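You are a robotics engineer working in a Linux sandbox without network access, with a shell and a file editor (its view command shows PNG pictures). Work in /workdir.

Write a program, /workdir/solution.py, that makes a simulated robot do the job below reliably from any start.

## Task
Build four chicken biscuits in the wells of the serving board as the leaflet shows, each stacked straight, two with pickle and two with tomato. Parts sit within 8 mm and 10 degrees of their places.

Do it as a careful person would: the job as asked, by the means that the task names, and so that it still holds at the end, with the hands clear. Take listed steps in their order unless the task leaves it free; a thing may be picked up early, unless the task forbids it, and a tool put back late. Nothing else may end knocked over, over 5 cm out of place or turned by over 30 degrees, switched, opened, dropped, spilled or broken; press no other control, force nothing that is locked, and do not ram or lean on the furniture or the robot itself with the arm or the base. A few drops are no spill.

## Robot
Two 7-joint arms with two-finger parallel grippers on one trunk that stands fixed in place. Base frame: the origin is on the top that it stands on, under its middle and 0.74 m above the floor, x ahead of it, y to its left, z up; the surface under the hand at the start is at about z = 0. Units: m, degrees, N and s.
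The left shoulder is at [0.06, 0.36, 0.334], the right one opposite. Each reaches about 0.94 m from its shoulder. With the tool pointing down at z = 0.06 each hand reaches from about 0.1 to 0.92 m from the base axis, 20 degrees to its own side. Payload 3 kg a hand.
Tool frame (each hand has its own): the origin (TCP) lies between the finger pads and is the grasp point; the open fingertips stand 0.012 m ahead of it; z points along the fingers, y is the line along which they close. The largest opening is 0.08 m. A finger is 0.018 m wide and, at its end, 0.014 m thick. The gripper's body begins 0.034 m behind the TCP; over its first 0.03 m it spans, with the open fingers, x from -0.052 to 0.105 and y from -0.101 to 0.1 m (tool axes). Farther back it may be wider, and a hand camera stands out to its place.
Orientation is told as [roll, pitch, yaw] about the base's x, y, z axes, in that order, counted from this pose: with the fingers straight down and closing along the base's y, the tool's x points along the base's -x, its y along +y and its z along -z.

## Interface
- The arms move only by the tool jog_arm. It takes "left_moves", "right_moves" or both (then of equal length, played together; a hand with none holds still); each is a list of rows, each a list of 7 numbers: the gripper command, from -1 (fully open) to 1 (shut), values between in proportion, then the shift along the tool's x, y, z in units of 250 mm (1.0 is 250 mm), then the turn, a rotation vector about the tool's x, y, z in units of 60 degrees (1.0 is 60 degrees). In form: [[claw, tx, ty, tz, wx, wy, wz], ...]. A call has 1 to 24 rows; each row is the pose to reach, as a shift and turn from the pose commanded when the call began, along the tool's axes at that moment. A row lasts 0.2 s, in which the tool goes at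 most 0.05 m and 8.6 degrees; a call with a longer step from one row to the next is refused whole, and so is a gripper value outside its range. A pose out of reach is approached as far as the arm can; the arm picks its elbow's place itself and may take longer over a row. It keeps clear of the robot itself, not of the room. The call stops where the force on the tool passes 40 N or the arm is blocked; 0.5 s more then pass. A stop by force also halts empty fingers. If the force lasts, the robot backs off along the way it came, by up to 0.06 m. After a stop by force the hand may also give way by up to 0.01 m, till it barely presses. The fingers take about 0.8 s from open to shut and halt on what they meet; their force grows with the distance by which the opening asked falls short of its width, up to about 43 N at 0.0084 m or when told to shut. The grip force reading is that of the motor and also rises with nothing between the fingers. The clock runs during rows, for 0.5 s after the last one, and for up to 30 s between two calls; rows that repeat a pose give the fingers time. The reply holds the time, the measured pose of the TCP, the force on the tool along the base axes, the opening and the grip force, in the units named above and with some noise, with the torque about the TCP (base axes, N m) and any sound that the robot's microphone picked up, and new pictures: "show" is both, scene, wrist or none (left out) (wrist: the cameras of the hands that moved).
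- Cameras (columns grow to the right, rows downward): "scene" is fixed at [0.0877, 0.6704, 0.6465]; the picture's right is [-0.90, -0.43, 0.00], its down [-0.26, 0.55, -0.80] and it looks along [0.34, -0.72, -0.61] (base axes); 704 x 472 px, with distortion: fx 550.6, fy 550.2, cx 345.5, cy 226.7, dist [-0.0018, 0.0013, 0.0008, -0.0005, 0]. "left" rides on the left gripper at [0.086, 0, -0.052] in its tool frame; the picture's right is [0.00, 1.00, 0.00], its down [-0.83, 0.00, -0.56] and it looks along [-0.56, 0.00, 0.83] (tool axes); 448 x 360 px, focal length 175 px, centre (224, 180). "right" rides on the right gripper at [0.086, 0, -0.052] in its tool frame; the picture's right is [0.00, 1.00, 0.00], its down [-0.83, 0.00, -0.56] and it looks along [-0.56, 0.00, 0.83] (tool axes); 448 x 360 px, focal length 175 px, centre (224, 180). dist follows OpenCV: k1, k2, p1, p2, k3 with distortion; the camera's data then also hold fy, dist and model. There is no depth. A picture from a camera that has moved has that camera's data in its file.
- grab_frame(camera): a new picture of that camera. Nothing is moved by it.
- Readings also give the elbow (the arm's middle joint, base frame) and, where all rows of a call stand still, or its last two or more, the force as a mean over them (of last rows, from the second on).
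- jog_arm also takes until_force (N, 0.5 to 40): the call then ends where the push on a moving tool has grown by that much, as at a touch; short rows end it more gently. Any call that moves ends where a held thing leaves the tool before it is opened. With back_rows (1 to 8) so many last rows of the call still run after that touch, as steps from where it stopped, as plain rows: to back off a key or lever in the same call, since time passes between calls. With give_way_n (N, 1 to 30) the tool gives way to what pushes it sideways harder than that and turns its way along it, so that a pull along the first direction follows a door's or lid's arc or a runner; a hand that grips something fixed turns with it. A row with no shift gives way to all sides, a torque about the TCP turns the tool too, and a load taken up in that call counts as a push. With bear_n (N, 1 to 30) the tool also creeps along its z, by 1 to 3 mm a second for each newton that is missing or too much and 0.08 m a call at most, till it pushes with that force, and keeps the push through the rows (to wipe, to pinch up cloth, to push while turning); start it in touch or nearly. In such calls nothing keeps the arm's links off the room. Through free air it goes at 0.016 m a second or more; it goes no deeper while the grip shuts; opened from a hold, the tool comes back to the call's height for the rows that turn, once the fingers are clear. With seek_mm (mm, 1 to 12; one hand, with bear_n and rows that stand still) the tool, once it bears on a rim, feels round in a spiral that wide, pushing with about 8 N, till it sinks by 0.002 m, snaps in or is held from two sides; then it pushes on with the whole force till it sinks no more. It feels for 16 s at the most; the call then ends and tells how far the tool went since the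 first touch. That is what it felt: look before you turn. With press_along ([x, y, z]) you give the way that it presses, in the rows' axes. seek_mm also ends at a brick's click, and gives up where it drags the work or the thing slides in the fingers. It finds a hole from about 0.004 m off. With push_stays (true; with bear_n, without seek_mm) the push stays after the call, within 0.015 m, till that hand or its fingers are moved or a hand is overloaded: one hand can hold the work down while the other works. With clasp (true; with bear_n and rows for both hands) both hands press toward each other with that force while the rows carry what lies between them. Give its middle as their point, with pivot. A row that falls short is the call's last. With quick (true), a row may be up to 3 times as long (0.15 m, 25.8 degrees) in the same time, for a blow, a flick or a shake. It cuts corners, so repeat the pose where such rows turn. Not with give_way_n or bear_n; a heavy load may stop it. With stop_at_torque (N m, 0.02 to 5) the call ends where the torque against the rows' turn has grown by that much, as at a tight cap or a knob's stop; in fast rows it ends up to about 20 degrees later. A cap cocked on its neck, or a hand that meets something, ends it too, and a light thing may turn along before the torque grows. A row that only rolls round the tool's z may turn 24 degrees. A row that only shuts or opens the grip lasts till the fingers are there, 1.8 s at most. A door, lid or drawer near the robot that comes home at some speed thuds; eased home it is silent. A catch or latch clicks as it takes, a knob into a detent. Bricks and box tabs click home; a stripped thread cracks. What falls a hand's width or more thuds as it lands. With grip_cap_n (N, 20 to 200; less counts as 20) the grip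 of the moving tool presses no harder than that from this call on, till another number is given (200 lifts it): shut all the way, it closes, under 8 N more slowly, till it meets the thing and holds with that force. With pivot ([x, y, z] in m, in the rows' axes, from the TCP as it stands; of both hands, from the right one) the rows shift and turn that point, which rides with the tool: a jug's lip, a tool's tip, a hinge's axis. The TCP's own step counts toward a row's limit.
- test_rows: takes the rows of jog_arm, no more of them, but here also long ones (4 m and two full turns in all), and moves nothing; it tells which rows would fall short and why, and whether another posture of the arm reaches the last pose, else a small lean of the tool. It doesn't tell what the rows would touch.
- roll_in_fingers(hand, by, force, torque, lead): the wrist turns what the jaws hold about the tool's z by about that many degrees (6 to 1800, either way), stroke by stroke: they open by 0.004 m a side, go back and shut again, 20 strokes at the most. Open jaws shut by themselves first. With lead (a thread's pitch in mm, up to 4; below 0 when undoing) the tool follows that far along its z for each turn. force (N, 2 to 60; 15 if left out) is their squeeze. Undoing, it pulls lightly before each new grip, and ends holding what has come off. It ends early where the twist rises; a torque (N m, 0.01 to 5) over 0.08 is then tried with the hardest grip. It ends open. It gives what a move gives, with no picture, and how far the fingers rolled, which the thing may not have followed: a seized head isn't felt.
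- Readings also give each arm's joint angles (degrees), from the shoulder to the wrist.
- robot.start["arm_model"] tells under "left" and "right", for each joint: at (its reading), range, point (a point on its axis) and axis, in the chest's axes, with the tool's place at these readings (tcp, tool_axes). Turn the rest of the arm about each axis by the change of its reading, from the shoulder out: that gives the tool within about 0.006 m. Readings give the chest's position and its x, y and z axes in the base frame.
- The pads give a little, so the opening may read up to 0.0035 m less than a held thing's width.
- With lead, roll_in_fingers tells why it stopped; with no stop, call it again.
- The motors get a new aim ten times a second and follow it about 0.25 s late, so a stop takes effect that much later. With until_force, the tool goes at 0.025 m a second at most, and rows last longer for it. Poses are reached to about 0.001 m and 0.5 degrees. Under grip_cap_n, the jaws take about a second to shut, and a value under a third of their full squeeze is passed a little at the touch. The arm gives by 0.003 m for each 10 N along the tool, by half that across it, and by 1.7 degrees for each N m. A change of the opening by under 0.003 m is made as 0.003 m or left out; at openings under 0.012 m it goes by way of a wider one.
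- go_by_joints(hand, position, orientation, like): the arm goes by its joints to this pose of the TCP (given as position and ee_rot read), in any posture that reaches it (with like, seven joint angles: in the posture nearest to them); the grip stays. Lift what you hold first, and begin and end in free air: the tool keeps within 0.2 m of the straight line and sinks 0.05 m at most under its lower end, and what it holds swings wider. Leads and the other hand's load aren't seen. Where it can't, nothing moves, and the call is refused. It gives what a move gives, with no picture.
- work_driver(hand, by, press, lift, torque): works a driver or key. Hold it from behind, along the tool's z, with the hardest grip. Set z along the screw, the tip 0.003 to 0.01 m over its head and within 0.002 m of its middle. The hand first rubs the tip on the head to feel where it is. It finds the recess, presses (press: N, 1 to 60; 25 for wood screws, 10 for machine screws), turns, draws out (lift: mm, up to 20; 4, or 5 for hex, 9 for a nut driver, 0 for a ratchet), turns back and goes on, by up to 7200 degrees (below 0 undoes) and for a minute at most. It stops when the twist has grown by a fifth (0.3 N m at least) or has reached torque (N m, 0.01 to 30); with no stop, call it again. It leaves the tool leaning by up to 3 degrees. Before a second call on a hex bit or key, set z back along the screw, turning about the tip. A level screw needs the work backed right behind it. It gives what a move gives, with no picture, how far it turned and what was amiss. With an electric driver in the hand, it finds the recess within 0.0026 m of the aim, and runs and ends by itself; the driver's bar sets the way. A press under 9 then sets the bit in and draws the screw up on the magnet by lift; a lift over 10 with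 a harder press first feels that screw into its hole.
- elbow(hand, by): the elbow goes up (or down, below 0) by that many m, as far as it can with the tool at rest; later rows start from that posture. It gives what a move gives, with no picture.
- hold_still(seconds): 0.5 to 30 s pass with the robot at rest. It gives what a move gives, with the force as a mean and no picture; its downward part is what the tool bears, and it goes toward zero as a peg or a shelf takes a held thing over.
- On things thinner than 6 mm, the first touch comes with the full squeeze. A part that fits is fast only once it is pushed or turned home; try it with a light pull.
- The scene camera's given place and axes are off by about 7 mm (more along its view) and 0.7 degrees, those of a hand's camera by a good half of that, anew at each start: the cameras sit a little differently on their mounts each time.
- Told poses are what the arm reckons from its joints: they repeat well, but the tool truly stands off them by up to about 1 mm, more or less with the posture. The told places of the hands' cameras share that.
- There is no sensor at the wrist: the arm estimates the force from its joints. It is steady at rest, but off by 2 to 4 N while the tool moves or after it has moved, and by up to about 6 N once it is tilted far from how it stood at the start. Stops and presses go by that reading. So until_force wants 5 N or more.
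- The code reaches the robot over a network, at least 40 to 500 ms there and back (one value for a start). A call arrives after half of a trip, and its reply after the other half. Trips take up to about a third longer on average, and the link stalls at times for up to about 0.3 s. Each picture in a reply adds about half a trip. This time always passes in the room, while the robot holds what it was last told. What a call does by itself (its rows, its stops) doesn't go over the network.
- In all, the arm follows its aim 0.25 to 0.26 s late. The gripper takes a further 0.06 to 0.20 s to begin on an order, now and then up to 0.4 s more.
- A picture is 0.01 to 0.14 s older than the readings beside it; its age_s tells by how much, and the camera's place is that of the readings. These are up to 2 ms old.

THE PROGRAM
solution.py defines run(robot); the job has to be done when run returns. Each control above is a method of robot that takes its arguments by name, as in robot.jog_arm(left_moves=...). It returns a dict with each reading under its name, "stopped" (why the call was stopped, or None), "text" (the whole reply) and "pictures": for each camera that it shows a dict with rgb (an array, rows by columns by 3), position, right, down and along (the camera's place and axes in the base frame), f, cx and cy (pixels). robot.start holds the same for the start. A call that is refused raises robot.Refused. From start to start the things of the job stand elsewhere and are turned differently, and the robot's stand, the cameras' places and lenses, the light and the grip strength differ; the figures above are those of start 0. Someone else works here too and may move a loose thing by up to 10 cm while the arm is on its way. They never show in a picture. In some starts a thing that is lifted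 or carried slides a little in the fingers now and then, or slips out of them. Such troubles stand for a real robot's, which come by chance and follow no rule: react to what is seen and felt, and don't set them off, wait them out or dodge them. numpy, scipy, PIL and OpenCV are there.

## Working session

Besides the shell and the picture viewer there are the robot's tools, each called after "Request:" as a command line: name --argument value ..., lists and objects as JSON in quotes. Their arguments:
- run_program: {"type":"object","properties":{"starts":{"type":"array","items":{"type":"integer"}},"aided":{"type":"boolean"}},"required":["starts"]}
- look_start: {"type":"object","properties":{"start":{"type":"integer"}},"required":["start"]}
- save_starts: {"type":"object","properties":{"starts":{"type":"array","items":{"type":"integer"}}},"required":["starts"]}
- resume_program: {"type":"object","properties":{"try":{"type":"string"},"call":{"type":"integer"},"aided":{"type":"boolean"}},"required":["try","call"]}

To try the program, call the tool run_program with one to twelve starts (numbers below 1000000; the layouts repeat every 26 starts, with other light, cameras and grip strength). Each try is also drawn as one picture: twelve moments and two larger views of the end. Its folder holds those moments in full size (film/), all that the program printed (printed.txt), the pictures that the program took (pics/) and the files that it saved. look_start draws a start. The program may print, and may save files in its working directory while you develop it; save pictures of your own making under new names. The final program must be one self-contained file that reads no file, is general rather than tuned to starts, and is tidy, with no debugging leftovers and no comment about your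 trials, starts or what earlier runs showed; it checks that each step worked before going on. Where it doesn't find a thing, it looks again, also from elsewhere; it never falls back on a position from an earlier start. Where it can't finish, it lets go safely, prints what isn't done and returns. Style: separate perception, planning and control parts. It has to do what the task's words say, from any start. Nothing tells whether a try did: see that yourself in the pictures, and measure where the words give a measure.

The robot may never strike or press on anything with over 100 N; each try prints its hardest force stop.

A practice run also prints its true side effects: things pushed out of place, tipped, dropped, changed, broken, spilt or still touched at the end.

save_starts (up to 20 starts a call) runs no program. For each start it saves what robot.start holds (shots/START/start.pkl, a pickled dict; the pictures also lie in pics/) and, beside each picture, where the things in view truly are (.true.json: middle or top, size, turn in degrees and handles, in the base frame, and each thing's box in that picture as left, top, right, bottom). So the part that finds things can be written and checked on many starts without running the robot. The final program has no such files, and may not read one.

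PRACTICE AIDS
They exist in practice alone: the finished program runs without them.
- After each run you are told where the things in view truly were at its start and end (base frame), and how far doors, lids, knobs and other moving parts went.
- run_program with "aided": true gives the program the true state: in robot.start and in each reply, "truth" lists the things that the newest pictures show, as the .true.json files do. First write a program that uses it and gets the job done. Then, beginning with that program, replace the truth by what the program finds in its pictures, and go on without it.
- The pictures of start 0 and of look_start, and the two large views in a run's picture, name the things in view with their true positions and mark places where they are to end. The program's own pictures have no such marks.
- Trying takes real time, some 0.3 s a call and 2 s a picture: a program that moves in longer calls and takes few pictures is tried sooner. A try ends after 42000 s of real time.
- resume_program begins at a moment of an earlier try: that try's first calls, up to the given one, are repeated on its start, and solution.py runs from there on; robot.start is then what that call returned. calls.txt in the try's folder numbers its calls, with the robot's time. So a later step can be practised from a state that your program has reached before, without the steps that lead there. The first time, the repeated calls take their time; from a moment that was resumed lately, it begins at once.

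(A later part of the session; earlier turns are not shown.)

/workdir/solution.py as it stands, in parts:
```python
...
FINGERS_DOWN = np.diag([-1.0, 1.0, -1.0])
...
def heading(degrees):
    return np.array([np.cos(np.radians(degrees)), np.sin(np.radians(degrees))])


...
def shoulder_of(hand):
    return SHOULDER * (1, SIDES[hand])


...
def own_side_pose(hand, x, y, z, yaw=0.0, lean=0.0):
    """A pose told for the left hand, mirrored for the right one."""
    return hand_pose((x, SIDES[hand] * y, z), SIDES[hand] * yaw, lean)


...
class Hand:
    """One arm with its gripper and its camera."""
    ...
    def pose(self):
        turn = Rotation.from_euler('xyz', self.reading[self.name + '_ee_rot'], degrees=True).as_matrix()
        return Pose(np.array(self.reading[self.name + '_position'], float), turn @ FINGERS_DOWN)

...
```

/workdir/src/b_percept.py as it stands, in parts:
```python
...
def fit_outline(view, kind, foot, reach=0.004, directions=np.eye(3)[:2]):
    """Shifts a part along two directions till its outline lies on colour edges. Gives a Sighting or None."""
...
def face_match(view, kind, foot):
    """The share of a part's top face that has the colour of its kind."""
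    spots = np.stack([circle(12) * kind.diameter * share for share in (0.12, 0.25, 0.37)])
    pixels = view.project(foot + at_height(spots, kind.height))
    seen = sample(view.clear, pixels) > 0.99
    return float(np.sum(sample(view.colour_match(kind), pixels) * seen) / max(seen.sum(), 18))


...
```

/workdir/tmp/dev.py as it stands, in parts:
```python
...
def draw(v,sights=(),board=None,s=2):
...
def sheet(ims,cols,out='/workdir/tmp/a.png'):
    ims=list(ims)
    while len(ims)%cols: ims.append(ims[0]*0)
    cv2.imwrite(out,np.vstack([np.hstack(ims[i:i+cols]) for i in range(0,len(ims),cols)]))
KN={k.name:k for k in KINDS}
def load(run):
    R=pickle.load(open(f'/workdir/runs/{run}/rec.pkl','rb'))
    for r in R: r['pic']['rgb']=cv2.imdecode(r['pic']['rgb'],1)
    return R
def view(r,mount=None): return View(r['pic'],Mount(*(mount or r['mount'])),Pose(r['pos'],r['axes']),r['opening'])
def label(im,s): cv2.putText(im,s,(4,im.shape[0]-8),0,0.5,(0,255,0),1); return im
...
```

Request:
run_program --starts '[0,12,6]' --aided true

```text
start 0: the program ran to its end; ended at 149 s after 109 calls; force stops 0; side effects: slider bottom0 is still touched; picture: runs/020_start0/film.png
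truly, at the start (base frame, m): serving board middle [0.322, -0.05, 0.009], turned -82.0 degrees; biscuit base middle [0.202, 0.161, 0.012], turned -95.0 degrees; fried chicken round middle [0.232, -0.25, 0.013], turned -58.0 degrees; pickle slice middle [0.234, -0.35, 0.008], turned -27.0 degrees; biscuit crown middle [0.211, 0.261, 0.015], turned -2.0 degrees; biscuit base middle [0.272, 0.155, 0.012], turned -28.0 degrees; fried chicken round middle [0.302, -0.248, 0.013], turned 9.0 degrees; tomato slice middle [0.304, -0.348, 0.008], turned 40.0 degrees; biscuit crown middle [0.281, 0.254, 0.015], turned 65.0 degrees; biscuit base middle [0.341, 0.148, 0.012], turned 39.0 degrees; fried chicken round middle [0.372, -0.246, 0.013], turned 76.0 degrees; tomato slice middle [0.374, -0.346, 0.008], turned 107.0 degrees; biscuit crown middle [0.35, 0.248, 0.015], turned 132.0 degrees; biscuit base middle [0.411, 0.142, 0.012], turned 106.0 degrees; fried chicken round middle [0.442, -0.245, 0.013], turned 143.0 degrees; pickle slice middle [0.444, -0.345, 0.008], turned 174.0 degrees
truly, at the end (base frame, m): serving board middle [0.322, -0.05, 0.009], turned -82.0 degrees; biscuit base middle [0.323, 0.265, 0.095], turned -81.0 degrees; fried chicken round middle [0.232, -0.25, 0.013], turned -58.0 degrees; pickle slice middle [0.234, -0.35, 0.008], turned -27.0 degrees; biscuit crown middle [0.211, 0.261, 0.015], turned -2.0 degrees; biscuit base middle [0.321, 0.001, 0.024], turned -164.0 degrees; fried chicken round middle [0.302, -0.248, 0.013], turned 9.0 degrees; tomato slice middle [0.304, -0.348, 0.008], turned 40.0 degrees; biscuit crown middle [0.281, 0.254, 0.015], turned 65.0 degrees; biscuit base middle [0.242, -0.112, 0.022], turned 9.0 degrees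; fried chicken round middle [0.372, -0.246, 0.013], turned 76.0 degrees; tomato slice middle [0.374, -0.346, 0.008], turned 107.0 degrees; biscuit crown middle [0.35, 0.248, 0.015], turned 132.0 degrees; biscuit base middle [0.343, -0.098, 0.022], turned 85.0 degrees; fried chicken round middle [0.442, -0.245, 0.013], turned 143.0 degrees; pickle slice middle [0.444, -0.345, 0.008], turned 174.0 degrees

start 12: the program ran to its end; ended at 74 s after 58 calls; force stops 0; side effects: slider bottom2 is still touched; picture: runs/020_start12/film.png
truly, at the start (base frame, m): serving board middle [0.33, 0.057, 0.009], turned -85.0 degrees; biscuit base middle [0.174, 0.295, 0.012], turned -97.0 degrees; fried chicken round middle [0.157, -0.132, 0.013], turned -59.0 degrees; pickle slice middle [0.158, -0.232, 0.008], turned -28.0 degrees; biscuit crown middle [0.186, 0.394, 0.015], turned -4.0 degrees; biscuit base middle [0.244, 0.286, 0.012], turned -30.0 degrees; fried chicken round middle [0.227, -0.131, 0.013], turned 8.0 degrees; tomato slice middle [0.228, -0.231, 0.008], turned 39.0 degrees; biscuit crown middle [0.256, 0.385, 0.015], turned 63.0 degrees; biscuit base middle [0.313, 0.278, 0.012], turned 37.0 degrees; fried chicken round middle [0.297, -0.131, 0.013], turned 75.0 degrees; tomato slice middle [0.298, -0.231, 0.008], turned 106.0 degrees; biscuit crown middle [0.325, 0.377, 0.015], turned 130.0 degrees; biscuit base middle [0.383, 0.269, 0.012], turned 104.0 degrees; fried chicken round middle [0.367, -0.13, 0.013], turned 142.0 degrees; pickle slice middle [0.368, -0.23, 0.008], turned 173.0 degrees
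truly, at the end (base frame, m): serving board middle [0.33, 0.057, 0.009], turned -85.0 degrees; biscuit base middle [0.174, 0.295, 0.012], turned -97.0 degrees; fried chicken round middle [0.157, -0.132, 0.013], turned -59.0 degrees; pickle slice middle [0.158, -0.232, 0.008], turned -28.0 degrees; biscuit crown middle [0.186, 0.394, 0.015], turned -4.0 degrees; biscuit base middle [0.244, 0.286, 0.012], turned -30.0 degrees; fried chicken round middle [0.227, -0.131, 0.013], turned 8.0 degrees; tomato slice middle [0.228, -0.231, 0.008], turned 39.0 degrees; biscuit crown middle [0.256, 0.385, 0.015], turned 63.0 degrees; biscuit base middle [0.322, 0.264, 0.096], turned 64.0 degrees; fried chicken round middle [0.297, -0.131, 0.013], turned 75.0 degrees; tomato slice middle [0.298, -0.231, 0.008], turned 106.0 degrees; biscuit crown middle [0.325, 0.377, 0.015], turned 130.0 degrees; biscuit base middle [0.348, 0.008, 0.022], turned 84.0 degrees; fried chicken round middle [0.367, -0.13, 0.013], turned 142.0 degrees; pickle slice middle [0.368, -0.23, 0.008], turned 173.0 degrees

start 6: the program ran to its end; ended at 232 s after 196 calls; force stops 0; side effects: slider chicken1 is still touched; picture: runs/020_start6/film.png
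truly, at the start (base frame, m): serving board middle [0.359, 0.001, 0.009], turned -88.0 degrees; biscuit base middle [0.2, 0.24, 0.012], turned -91.0 degrees; biscuit crown middle [0.202, 0.34, 0.015], turned 2.0 degrees; biscuit base middle [0.27, 0.239, 0.012], turned -24.0 degrees; fried chicken round middle [0.3, -0.185, 0.013], turned 10.0 degrees; tomato slice middle [0.304, -0.285, 0.008], turned 41.0 degrees; biscuit crown middle [0.272, 0.339, 0.015], turned 69.0 degrees; biscuit base middle [0.34, 0.237, 0.012], turned 43.0 degrees; fried chicken round middle [0.37, -0.183, 0.013], turned 77.0 degrees; tomato slice middle [0.374, -0.283, 0.008], turned 108.0 degrees; biscuit crown middle [0.342, 0.337, 0.015], turned 136.0 degrees; biscuit base middle [0.41, 0.236, 0.012], turned 110.0 degrees; fried chicken round middle [0.44, -0.181, 0.013], turned 144.0 degrees; pickle slice middle [0.444, -0.281, 0.008], turned 175.0 degrees; biscuit crown middle [0.411, 0.336, 0.015], turned -157.0 degrees; corn cob middle [0.417, -0.414, 0.038], turned 110.0 degrees
truly, at the end (base frame, m): serving board middle [0.359, 0.001, 0.009], turned -88.0 degrees; biscuit base middle [0.273, 0.046, 0.022], turned 120.0 degrees; fried chicken round middle [0.23, -0.188, 0.013], turned -57.0 degrees; pickle slice middle [0.234, -0.288, 0.008], turned -26.0 degrees; biscuit crown middle [0.202, 0.34, 0.015], turned 2.0 degrees; biscuit base middle [0.373, 0.051, 0.022], turned -164.0 degrees; fried chicken round middle [0.323, -0.264, 0.097], turned -16.0 degrees; tomato slice middle [0.304, -0.285, 0.008], turned 41.0 degrees; biscuit crown middle [0.257, 0.288, 0.015], turned 70.0 degrees; biscuit base middle [0.275, -0.053, 0.022], turned 83.0 degrees; fried chicken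 round middle [0.261, 0.048, 0.039], turned 117.0 degrees; tomato slice middle [0.374, -0.283, 0.008], turned 108.0 degrees; biscuit crown middle [0.342, 0.337, 0.015], turned 136.0 degrees; biscuit base middle [0.377, -0.049, 0.022], turned 80.0 degrees; fried chicken round middle [0.373, 0.052, 0.039], turned 144.0 degrees; pickle slice middle [0.444, -0.281, 0.008], turned 175.0 degrees
```

```bash
cd /workdir; sed -n 10,200p runs/020_start0/out.txt | grep -v "^  File\|^    [a-z_~^]" | cut -c1-260 | sed 's/ size.*//' | tail -52; tail -3 runs/020_start12/out.txt; grep '!!' runs/020_start12/out.txt | cut -c1-250
```

```text
  grasp biscuit base [0.412, 0.1412, 0.004] r 0.414 off 0 yaw 20 lean 0 fold 0 cost 1.03
    24 pick:833 t 41 l [0.411, 0.1423, 0.057] w 0.062 F 0.2 uit base [0.411, 0.142, 0.012] rel [-0.1, -0.3, 45.0] tilt 0
    27 pick:843 t 45 l [0.4104, 0.1416, 0.0216] w 0.062 F 0.0 uit base [0.411, 0.142, 0.012] rel [-0.7, 0.2, 9.6] tilt 0
      sq [0.0549] [0.1]
      sq [0.053] [4.5]
    30 pick:845 t 48 l [0.4104, 0.1415, 0.0217] w 0.053 F 4.5 uit base [0.411, 0.142, 0.012] rel [-0.8, 0.3, 9.7] tilt 0
    32 bring:872 t 50 l [0.4111, 0.1419, 0.0561] w 0.053 F 4.4 uit base [0.412, 0.142, 0.047] rel [-0.9, -0.3, 9.1] tilt 0
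    35 bring:883 t 53 l [0.3676, -0.0981, 0.0762] w 0.053 F 4.7 uit base [0.369, -0.098, 0.067] rel [-1.4, 0.1, 9.2] tilt 1
    39 set_down:857 t 57 l [0.342, -0.098, 0.0316] w 0.053 F 5.3 uit base [0.343, -0.098, 0.022] rel [-1.0, 0.0, 9.6] tilt 0
    43 bring:892 t 62 l [0.3677, -0.0971, 0.0758] w 0.062 F 0.1 uit base [0.343, -0.098, 0.022] rel [24.3, -1.0, 54.0] tilt 0
  grasp biscuit base [0.3409, 0.1482, 0.004] r 0.352 off 0 yaw 30 lean 0 fold 0 cost 0.40
    46 pick:833 t 65 l [0.3417, 0.148, 0.0568] w 0.062 F 0.1 uit base [0.341, 0.148, 0.012] rel [0.8, 0.4, 44.8] tilt 0
    49 pick:843 t 68 l [0.3413, 0.1485, 0.0205] w 0.062 F 0.1 uit base [0.341, 0.148, 0.012] rel [0.5, -0.3, 8.5] tilt 0
      sq [0.0552] [0.2]
      sq [0.0527] [2.9]
    52 pick:845 t 71 l [0.3413, 0.1485, 0.0206] w 0.0527 F 2.9 uit base [0.341, 0.149, 0.012] rel [-0.0, 0.6, 8.6] tilt 0
    54 bring:872 t 73 l [0.3404, 0.1481, 0.0569] w 0.0527 F 3.0 uit base [0.341, 0.148, 0.048] rel [-0.5, -0.4, 8.9] tilt 0
    57 bring:883 t 77 l [0.2677, -0.1118, 0.074] w 0.0527 F 3.3 uit base [0.268, -0.112, 0.066] rel [-0.2, -0.2, 8.0] tilt 1
    61 set_down:857 t 81 l [0.242, -0.1123, 0.0315] w 0.0527 F 3.0 uit base [0.242, -0.112, 0.023] rel [0.0, 0.3, 8.5] tilt 0
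    65 bring:892 t 85 l [0.2683, -0.1118, 0.0762] w 0.0617 F 0.1 uit base [0.242, -0.112, 0.022] rel [26.2, -0.1, 54.2] tilt 0
  grasp biscuit base [0.2713, 0.1554, 0.004] r 0.294 off 0 yaw 136 lean 0 fold 1 cost 0.00
    70 pick:833 t 96 l [0.2711, 0.155, 0.0573] w 0.0617 F 0.1 uit base [0.272, 0.155, 0.012] rel [0.7, -0.5, 45.3] tilt 0
    73 pick:843 t 100 l [0.2718, 0.1545, 0.0207] w 0.0617 F 0.1 uit base [0.272, 0.155, 0.012] rel [-0.2, -0.5, 8.7] tilt 0
      sq [0.0558] [0.1]
      sq [0.053] [1.5]
      sq [0.062] [0.1]
      sq [0.0552] [0.0]
      sq [0.053] [3.8]
    79 pick:845 t 106 l [0.2718, 0.1545, 0.0206] w 0.053 F 3.8 uit base [0.272, 0.155, 0.012] rel [-0.2, -0.5, 8.6] tilt 0
    81 bring:872 t 108 l [0.2715, 0.154, 0.0568] w 0.053 F 3.4 uit base [0.271, 0.154, 0.048] rel [-0.3, 0.3, 8.8] tilt 0
    86 bring:883 t 118 l [0.3527, 0.0011, 0.0755] w 0.053 F 3.1 uit base [0.353, 0.001, 0.067] rel [-0.3, -0.2, 8.5] tilt 1
    90 set_down:857 t 123 l [0.3209, 0.001, 0.0324] w 0.053 F 4.2 uit base [0.321, 0.001, 0.024] rel [-0.0, -0.0, 8.4] tilt 5
    94 bring:892 t 127 l [0.3542, 0.002, 0.0753] w 0.062 F 0.1 uit base [0.321, 0.001, 0.024] rel [33.1, -1.1, 51.4] tilt 5
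  grasp biscuit base [0.2018, 0.1616, 0.004] r 0.244 off 0 yaw 146 lean 0 fold 1 cost 0.95
    99 pick:833 t 137 l [0.2014, 0.1612, 0.0573] w 0.062 F 0.0 uit base [0.202, 0.161, 0.012] rel [0.5, -0.1, 45.3] tilt 0
    102 pick:843 t 141 l [0.2021, 0.1612, 0.0211] w 0.062 F 0.1 uit base [0.202, 0.161, 0.012] rel [-0.0, 0.2, 9.1] tilt 0
      sq [0.0549] [0.0]
      sq [0.053] [4.1]
    105 pick:845 t 143 l [0.2022, 0.1612, 0.0212] w 0.053 F 4.1 uit base [0.202, 0.161, 0.012] rel [-0.1, 0.3, 9.2] tilt 0
    107 bring:872 t 145 l [0.202, 0.162, 0.0568] w 0.053 F 3.3 uit base [0.202, 0.162, 0.047] rel [0.1, 0.0, 9.8] tilt 1
Traceback (most recent call last):
Refused: it found no way there; nothing moved

Refused: it found no way there; nothing moved
```

```bash
cd /workdir; grep -v "^  File\|^    [a-z_~^]" runs/020_start6/out.txt| cut -c1-260 | sed 's/ size.*//' | grep -v "pick:8[0-9][0-9].*F 0.[0-2] " | tail -62
```

```text
      sq [0.0559] [0.1]
      sq [0.0532] [0.5]
      sq [0.0622] [0.0]
      sq [0.0552] [0.2]
      sq [0.0531] [2.7]
    82 pick:845 t 101 l [0.2706, 0.2374, 0.0208] w 0.0531 F 2.7 uit base [0.269, 0.239, 0.012] rel [-2.3, -0.2, 8.8] tilt 0
    84 bring:872 t 103 l [0.2704, 0.2376, 0.0577] w 0.0531 F 2.6 uit base [0.269, 0.239, 0.049] rel [-2.0, -0.2, 8.7] tilt 0
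    89 bring:883 t 111 l [0.3967, 0.0507, 0.0757] w 0.0531 F 2.9 uit base [0.398, 0.051, 0.067] rel [-1.3, 0.3, 8.7] tilt 0
    93 set_down:857 t 115 l [0.372, 0.0513, 0.0303] w 0.0531 F 2.9 uit base [0.373, 0.051, 0.022] rel [-1.0, -0.3, 8.3] tilt 0
    97 bring:892 t 119 l [0.3967, 0.0508, 0.0755] w 0.0619 F 0.1 uit base [0.373, 0.051, 0.022] rel [23.5, 0.3, 53.6] tilt 0
  grasp biscuit base [0.2001, 0.2396, 0.004] r 0.185 off 0 yaw 149 lean 0 fold 1 cost 0.37
      sq [0.055] [0.0]
      sq [0.0529] [3.2]
    108 pick:845 t 134 l [0.2007, 0.2397, 0.0211] w 0.0529 F 3.2 uit base [0.2, 0.24, 0.012] rel [-0.7, 0.1, 9.1] tilt 0
    110 bring:872 t 136 l [0.2002, 0.2392, 0.0571] w 0.0529 F 3.1 uit base [0.199, 0.24, 0.048] rel [-1.4, -0.1, 9.1] tilt 0
    115 bring:883 t 145 l [0.2966, 0.0463, 0.0754] w 0.0529 F 3.4 uit base [0.298, 0.046, 0.066] rel [-1.4, -0.3, 9.4] tilt 0
    119 set_down:857 t 149 l [0.2717, 0.0465, 0.0318] w 0.0529 F 3.0 uit base [0.273, 0.046, 0.023] rel [-1.3, -0.5, 8.8] tilt 0
    123 bring:892 t 152 l [0.2968, 0.0478, 0.0762] w 0.0619 F 0.0 uit base [0.273, 0.046, 0.022] rel [23.7, -1.7, 54.2] tilt 0
    125 look_at_board:781 t 154 l [0.3396, 0.0199, 0.1901] w 0.0619 F 0.0 
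    128 look_at_board:781 t 161 r [0.3404, -0.0202, 0.1882] w 0.08 F 0.0 
  grasp chicken round [0.439, -0.1814, 0.004] r 0.419 off 0 yaw 0 lean 0 fold 0 cost 1.28
      sq [0.0559] [0.0]
      sq [0.0536] [1.9]
  !! call 136 jog_arm grip<squeeze<pick<bring t 168.8 stopped in row 1 (right hand): the held thing left the tool; the commanded pose is now the measured one [] [0.4397, -0.1809, 0.0204] [-0.7, 0.0, -0.6]
    137 pick:845 t 169 r [0.4397, -0.1809, 0.0204] w 0.0536 F 1.9 en round [0.44, -0.181, 0.013] rel [-0.3, -0.1, 7.4] tilt 0
    139 bring:872 t 170 r [0.4403, -0.182, 0.0555] w 0.0536 F 2.2 en round [0.441, -0.182, 0.048] rel [-0.7, -0.0, 7.5] tilt 0
    142 bring:883 t 173 r [0.397, 0.0515, 0.0912] w 0.0536 F 1.7 en round [0.397, 0.052, 0.083] rel [-0.0, 0.5, 8.2] tilt 0
    146 set_down:857 t 177 r [0.3727, 0.051, 0.0463] w 0.0536 F 2.3 en round [0.373, 0.052, 0.039] rel [-0.3, 1.0, 7.3] tilt 0
    150 bring:892 t 181 r [0.3968, 0.0508, 0.0914] w 0.0625 F 0.0 en round [0.373, 0.052, 0.039] rel [23.6, 1.4, 52.5] tilt 0
  grasp chicken round [0.3699, -0.1833, 0.004] r 0.357 off 0 yaw -40 lean 0 fold 0 cost 0.44
      sq [0.0565] [0.1]
      sq [0.054] [1.5]
      sq [0.063] [0.1]
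      sq [0.0559] [0.0]
      sq [0.0539] [2.1]
  !! call 161 jog_arm grip<squeeze<pick<bring t 192.7 stopped in row 1 (right hand): the held thing left the tool; the commanded pose is now the measured one [] [0.3697, -0.1842, 0.0197] [0.3, -0.5, -0.6]
    162 pick:845 t 193 r [0.3697, -0.1842, 0.0197] w 0.0539 F 2.1 en round [0.37, -0.183, 0.013] rel [0.5, 1.1, 6.7] tilt 0
    164 bring:872 t 194 r [0.3693, -0.1843, 0.0562] w 0.0539 F 2.0 en round [0.369, -0.183, 0.049] rel [1.1, 0.8, 7.2] tilt 0
    167 bring:883 t 198 r [0.2964, 0.048, 0.0918] w 0.0539 F 2.9 en round [0.296, 0.049, 0.085] rel [0.4, 1.0, 6.8] tilt 0
    171 set_down:857 t 202 r [0.2608, 0.0472, 0.0464] w 0.0539 F 2.1 en round [0.261, 0.048, 0.039] rel [-0.2, 0.8, 7.4] tilt 0
    175 bring:892 t 206 r [0.2975, 0.0471, 0.0916] w 0.0628 F 0.1 en round [0.261, 0.048, 0.039] rel [36.3, 0.8, 52.7] tilt 0
  grasp chicken round [0.2997, -0.1852, 0.004] r 0.297 off 0 yaw 226 lean 0 fold 1 cost 0.11
      sq [0.0569] [0.0]
      sq [0.0541] [1.4]
      sq [0.0631] [0.2]
      sq [0.0561] [0.1]
      sq [0.0536] [1.2]
      sq [0.0625] [0.0]
      sq [0.0546] [0.1]
      sq [0.0528] [3.6]
    192 pick:845 t 228 r [0.3002, -0.1858, 0.0208] w 0.0528 F 3.6 en round [0.3, -0.186, 0.013] rel [-0.3, -0.0, 7.8] tilt 0
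    194 bring:872 t 230 r [0.3003, -0.186, 0.0558] w 0.0528 F 4.1 en round [0.3, -0.185, 0.047] rel [0.5, -0.9, 8.8] tilt 0
Traceback (most recent call last):
Refused: it found no way there; nothing moved
```

```bash
cd /workdir; tail -4 runs/020_start0/calls.txt | cut -c1-400; tail -3 runs/020_start6/calls.txt | cut -c1-300; cat > tmp/t7.py <<'EOF'
exec(open('/workdir/tmp/dev.py').read())
ims=[]
for run,ns in (('020_start0',(79,81,86,94)),('020_start6',(162,164,167,175))):
  for r in load(run):
    if r['n'] in ns:
        v=view(r); k=KN[r['kind']]
        S=[fit_outline(v,k,r['pos']+r['axes']@(0,0,k.grasp_height),0.008,r['axes'].T[:2])] if r['opening']<0.06 else []
        S=[s for s in S if s]
        ims.append(label(draw(v,S,None,2)[200:640,224:672].copy(),'%d %s %s'%(r['n'],[((s.foot-r['pos'])@r['axes']*1000).round(1).tolist() for s in S],['%.2f'%face_match(v,k,s.foot) for s in S])))
sheet(ims,4)
EOF
python tmp/t7.py
```

```text
105 143.6 s grab_frame
106 145.3 s jog_arm
107 145.5 s grab_frame
108 148.2 s jog_arm
193 229.9 s jog_arm
194 230.1 s grab_frame
195 232.2 s jog_arm
```

View /workdir/tmp/a.png

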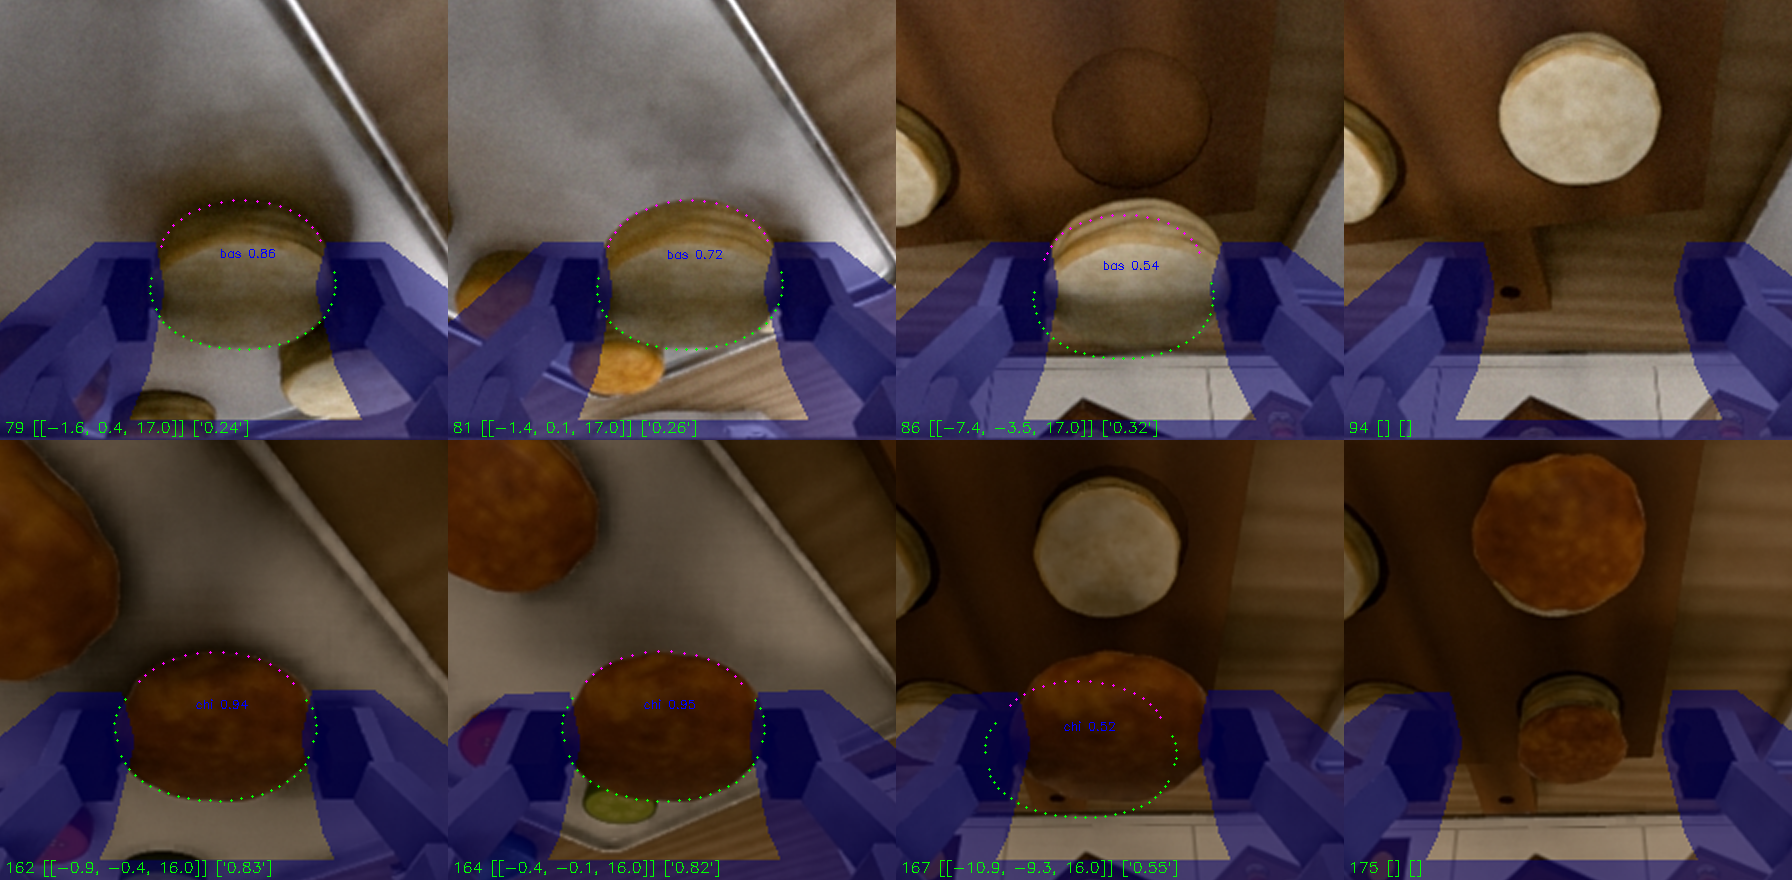

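```bash
cd /workdir; cat src/[a-d]_*.py > solution.py; cat >> solution.py <<'EOF'
def run(robot):
    h=Hand(robot,'left'); h.asked_opening=0.0527
    def q(): print('  q',h.reading['left_joint angles'],h.pose.position,h.reading['time_s'])
    q()
    sh=shoulder_of('left')
    def gbj(tag,r,d,z,yaw,like):
        g=own_side_pose('left',*(sh+r*heading(d)),z,yaw)
        o=Rotation.from_matrix(g.axes@FINGERS_DOWN).as_euler('xyz',degrees=True)
        try:
            h.reading=robot.go_by_joints(hand='left',position=g.position.tolist(),orientation=o.tolist(),like=like); print(tag,'ok'); q(); return True
        except robot.Refused as e: print(tag,e)
    N=[25,-10,0,165,0,25,0]; F=[58,13,-45,147,-157,-25,-27]
    if gbj('N13',0.35,-25,0.13,-25,N): return
    if gbj('F',0.28,-20,0.105,160,F):
        gbj('N14',0.35,-25,0.14,-25,N)
EOF
```

```text
(no output)
```

Request:
resume_program --try "020_start0" --call 108 --aided true

```text
start 0: the program ran to its end; ended at 150 s after 3 calls; force stops 0; side effects: slider bottom0 is still touched; picture: runs/021_start0/film.png
truly, at the start (base frame, m): serving board middle [0.322, -0.05, 0.009], turned -82.0 degrees; biscuit base middle [0.202, 0.161, 0.012], turned -95.0 degrees; fried chicken round middle [0.232, -0.25, 0.013], turned -58.0 degrees; pickle slice middle [0.234, -0.35, 0.008], turned -27.0 degrees; biscuit crown middle [0.211, 0.261, 0.015], turned -2.0 degrees; biscuit base middle [0.272, 0.155, 0.012], turned -28.0 degrees; fried chicken round middle [0.302, -0.248, 0.013], turned 9.0 degrees; tomato slice middle [0.304, -0.348, 0.008], turned 40.0 degrees; biscuit crown middle [0.281, 0.254, 0.015], turned 65.0 degrees; biscuit base middle [0.341, 0.148, 0.012], turned 39.0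 degrees; fried chicken round middle [0.372, -0.246, 0.013], turned 76.0 degrees; tomato slice middle [0.374, -0.346, 0.008], turned 107.0 degrees; biscuit crown middle [0.35, 0.248, 0.015], turned 132.0 degrees; biscuit base middle [0.411, 0.142, 0.012], turned 106.0 degrees; fried chicken round middle [0.442, -0.245, 0.013], turned 143.0 degrees; pickle slice middle [0.444, -0.345, 0.008], turned 174.0 degrees
truly, at the end (base frame, m): serving board middle [0.322, -0.05, 0.009], turned -82.0 degrees; biscuit base middle [0.323, 0.265, 0.096], turned -81.0 degrees; fried chicken round middle [0.232, -0.25, 0.013], turned -58.0 degrees; pickle slice middle [0.234, -0.35, 0.008], turned -27.0 degrees; biscuit crown middle [0.211, 0.261, 0.015], turned -2.0 degrees; biscuit base middle [0.321, 0.001, 0.024], turned -164.0 degrees; fried chicken round middle [0.302, -0.248, 0.013], turned 9.0 degrees; tomato slice middle [0.304, -0.348, 0.008], turned 40.0 degrees; biscuit crown middle [0.281, 0.254, 0.015], turned 65.0 degrees; biscuit base middle [0.242, -0.112, 0.022], turned 9.0 degrees; fried chicken round middle [0.372, -0.246, 0.013], turned 76.0 degrees; tomato slice middle [0.374, -0.346, 0.008], turned 107.0 degrees; biscuit crown middle [0.35, 0.248, 0.015], turned 132.0 degrees; biscuit base middle [0.343, -0.098, 0.022], turned 85.0 degrees; fried chicken round middle [0.442, -0.245, 0.013], turned 143.0 degrees; pickle slice middle [0.444, -0.345, 0.008], turned 174.0 degrees
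  q [60.2, 14.0, -47.8, 147.6, -154.1, -25.2, -30.6] [0.3231 0.2646 0.1041] 148.2
N13 it found no way there; nothing moved
F ok
  q [60.5, 13.8, -48.0, 147.6, -154.5, -25.4, -30.3] [0.3233 0.2649 0.1052] 149.4
N14 it found no way there; nothing moved
```

```bash
cd /workdir && ls && cat mk.sh && wc -l src/* && cat src/a_common.py
```

```text
__pycache__
mk.sh
pics
runs
shots
solution.py
src
start0
tmp
cd /workdir; if [ "$1" = final ]; then cat src/[a-e]_*.py > solution.py; else cat src/[a-e]_*.py src/z_dev.py > solution.py; fi; python -m py_compile solution.py && wc -l solution.py
  107 src/a_common.py
  315 src/b_percept.py
  176 src/c_plan.py
  122 src/d_control.py
  218 src/e_job.py
   57 src/z_dev.py
  995 total
"""Builds four chicken biscuits in the wells of the serving board, layer by layer as the leaflet shows.

The left hand brings the biscuit halves from its tray, the right hand the chicken and the slices.
All lengths are in metres and in the base frame, all angles in degrees unless they are named otherwise.
"""
from collections import namedtuple
from dataclasses import dataclass, field

import cv2
import numpy as np
from scipy import ndimage
from scipy.optimize import least_squares
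from scipy.spatial.transform import Rotation

# ======================================================================================================
# The things of the job
# ======================================================================================================


@dataclass(frozen=True)
class Kind:
    name: str
    hand: str
    diameter: float
    height: float
    grasp_height: float     # of the TCP over the part's underside
    pre_gap: float          # the jaws first close to the diameter plus this
    profile: tuple          # (radius, height) of the rings that make up its outline, lowest first
    hue: tuple              # of its top face
    saturation: tuple


BASE = Kind('biscuit base', 'left', 0.054, 0.016, 0.017, 0.0014,
            ((0.026, 0.001), (0.027, 0.013), (0.0255, 0.016)), (33, 55), (0.11, 0.42))
CROWN = Kind('biscuit crown', 'left', 0.054, 0.022, 0.018, 0.0014,
             ((0.026, 0.001), (0.027, 0.015), (0.024, 0.020), (0.016, 0.022)), (21, 34), (0.50, 1.1))
CHICKEN = Kind('chicken round', 'right', 0.055, 0.017, 0.016, 0.0014,
               ((0.025, 0.002), (0.0275, 0.009), (0.025, 0.014), (0.018, 0.017)), (9, 22), (0.35, 1.1))
TOMATO = Kind('tomato slice', 'right', 0.048, 0.008, 0.0146, 0.001,
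              ((0.0235, 0.0005), (0.024, 0.004), (0.0235, 0.008)), (-20, 10), (0.15, 1.1))
PICKLE = Kind('pickle slice', 'right', 0.042, 0.008, 0.0146, 0.0007,
              ((0.0205, 0.0005), (0.021, 0.004), (0.0205, 0.008)), (56, 100), (0.12, 1.1))
KINDS = (BASE, CHICKEN, TOMATO, PICKLE, CROWN)

TRAY_FLOOR = 0.004
TRAY_RIM = 0.013
TRAY_HALF_SIZE = np.array([0.147, 0.104])
TRAY_RIM_WIDTH = 0.008
COB_TOP = 0.075
BOARD_TOP = 0.017
WELL_FLOOR = 0.014
# The board's own frame lies in the middle of its square, with x along the handle.
BOARD_OUTLINE = np.array([(-0.1, -0.1), (0.1, -0.1), (0.1, -0.02), (0.17, -0.02),
                          (0.17, 0.02), (0.1, 0.02), (0.1, 0.1), (-0.1, 0.1)])
WELLS = np.array([(0.05, 0.05), (0.05, -0.05), (-0.05, 0.05), (-0.05, -0.05)])
WELL_SLICES = (TOMATO, PICKLE, PICKLE, TOMATO)

UP = np.array([0.0, 0.0, 1.0])
FINGERS_DOWN = np.diag([-1.0, 1.0, -1.0])

Pose = namedtuple('Pose', 'position axes')


def heading(degrees):
    return np.array([np.cos(np.radians(degrees)), np.sin(np.radians(degrees))])


def bearing(vector):
    return float(np.degrees(np.arctan2(vector[1], vector[0])))


def wrapped(degrees):
    return (degrees + 180.0) % 360.0 - 180.0


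def distance(a, b):
    """Seen from above."""
    return float(np.hypot(a[0] - b[0], a[1] - b[1]))


def at_height(xy, z):
    xy = np.asarray(xy, float)[..., :2]
    return np.concatenate([xy, np.broadcast_to(z, xy.shape[:-1])[..., None]], axis=-1)


def circle(count):
    return heading(np.arange(count) * 360.0 / count).T


@dataclass(frozen=True)
class Frame:
    """Where a flat thing lies on the table."""
    x: float
    y: float
    yaw: float

    @property
    def turn(self):
        return np.array([heading(self.yaw), heading(self.yaw + 90.0)])

    def to_base(self, points):
        return np.asarray(points) @ self.turn + (self.x, self.y)

    def to_own(self, points):
        return (np.asarray(points)[..., :2] - (self.x, self.y)) @ self.turn.T
```

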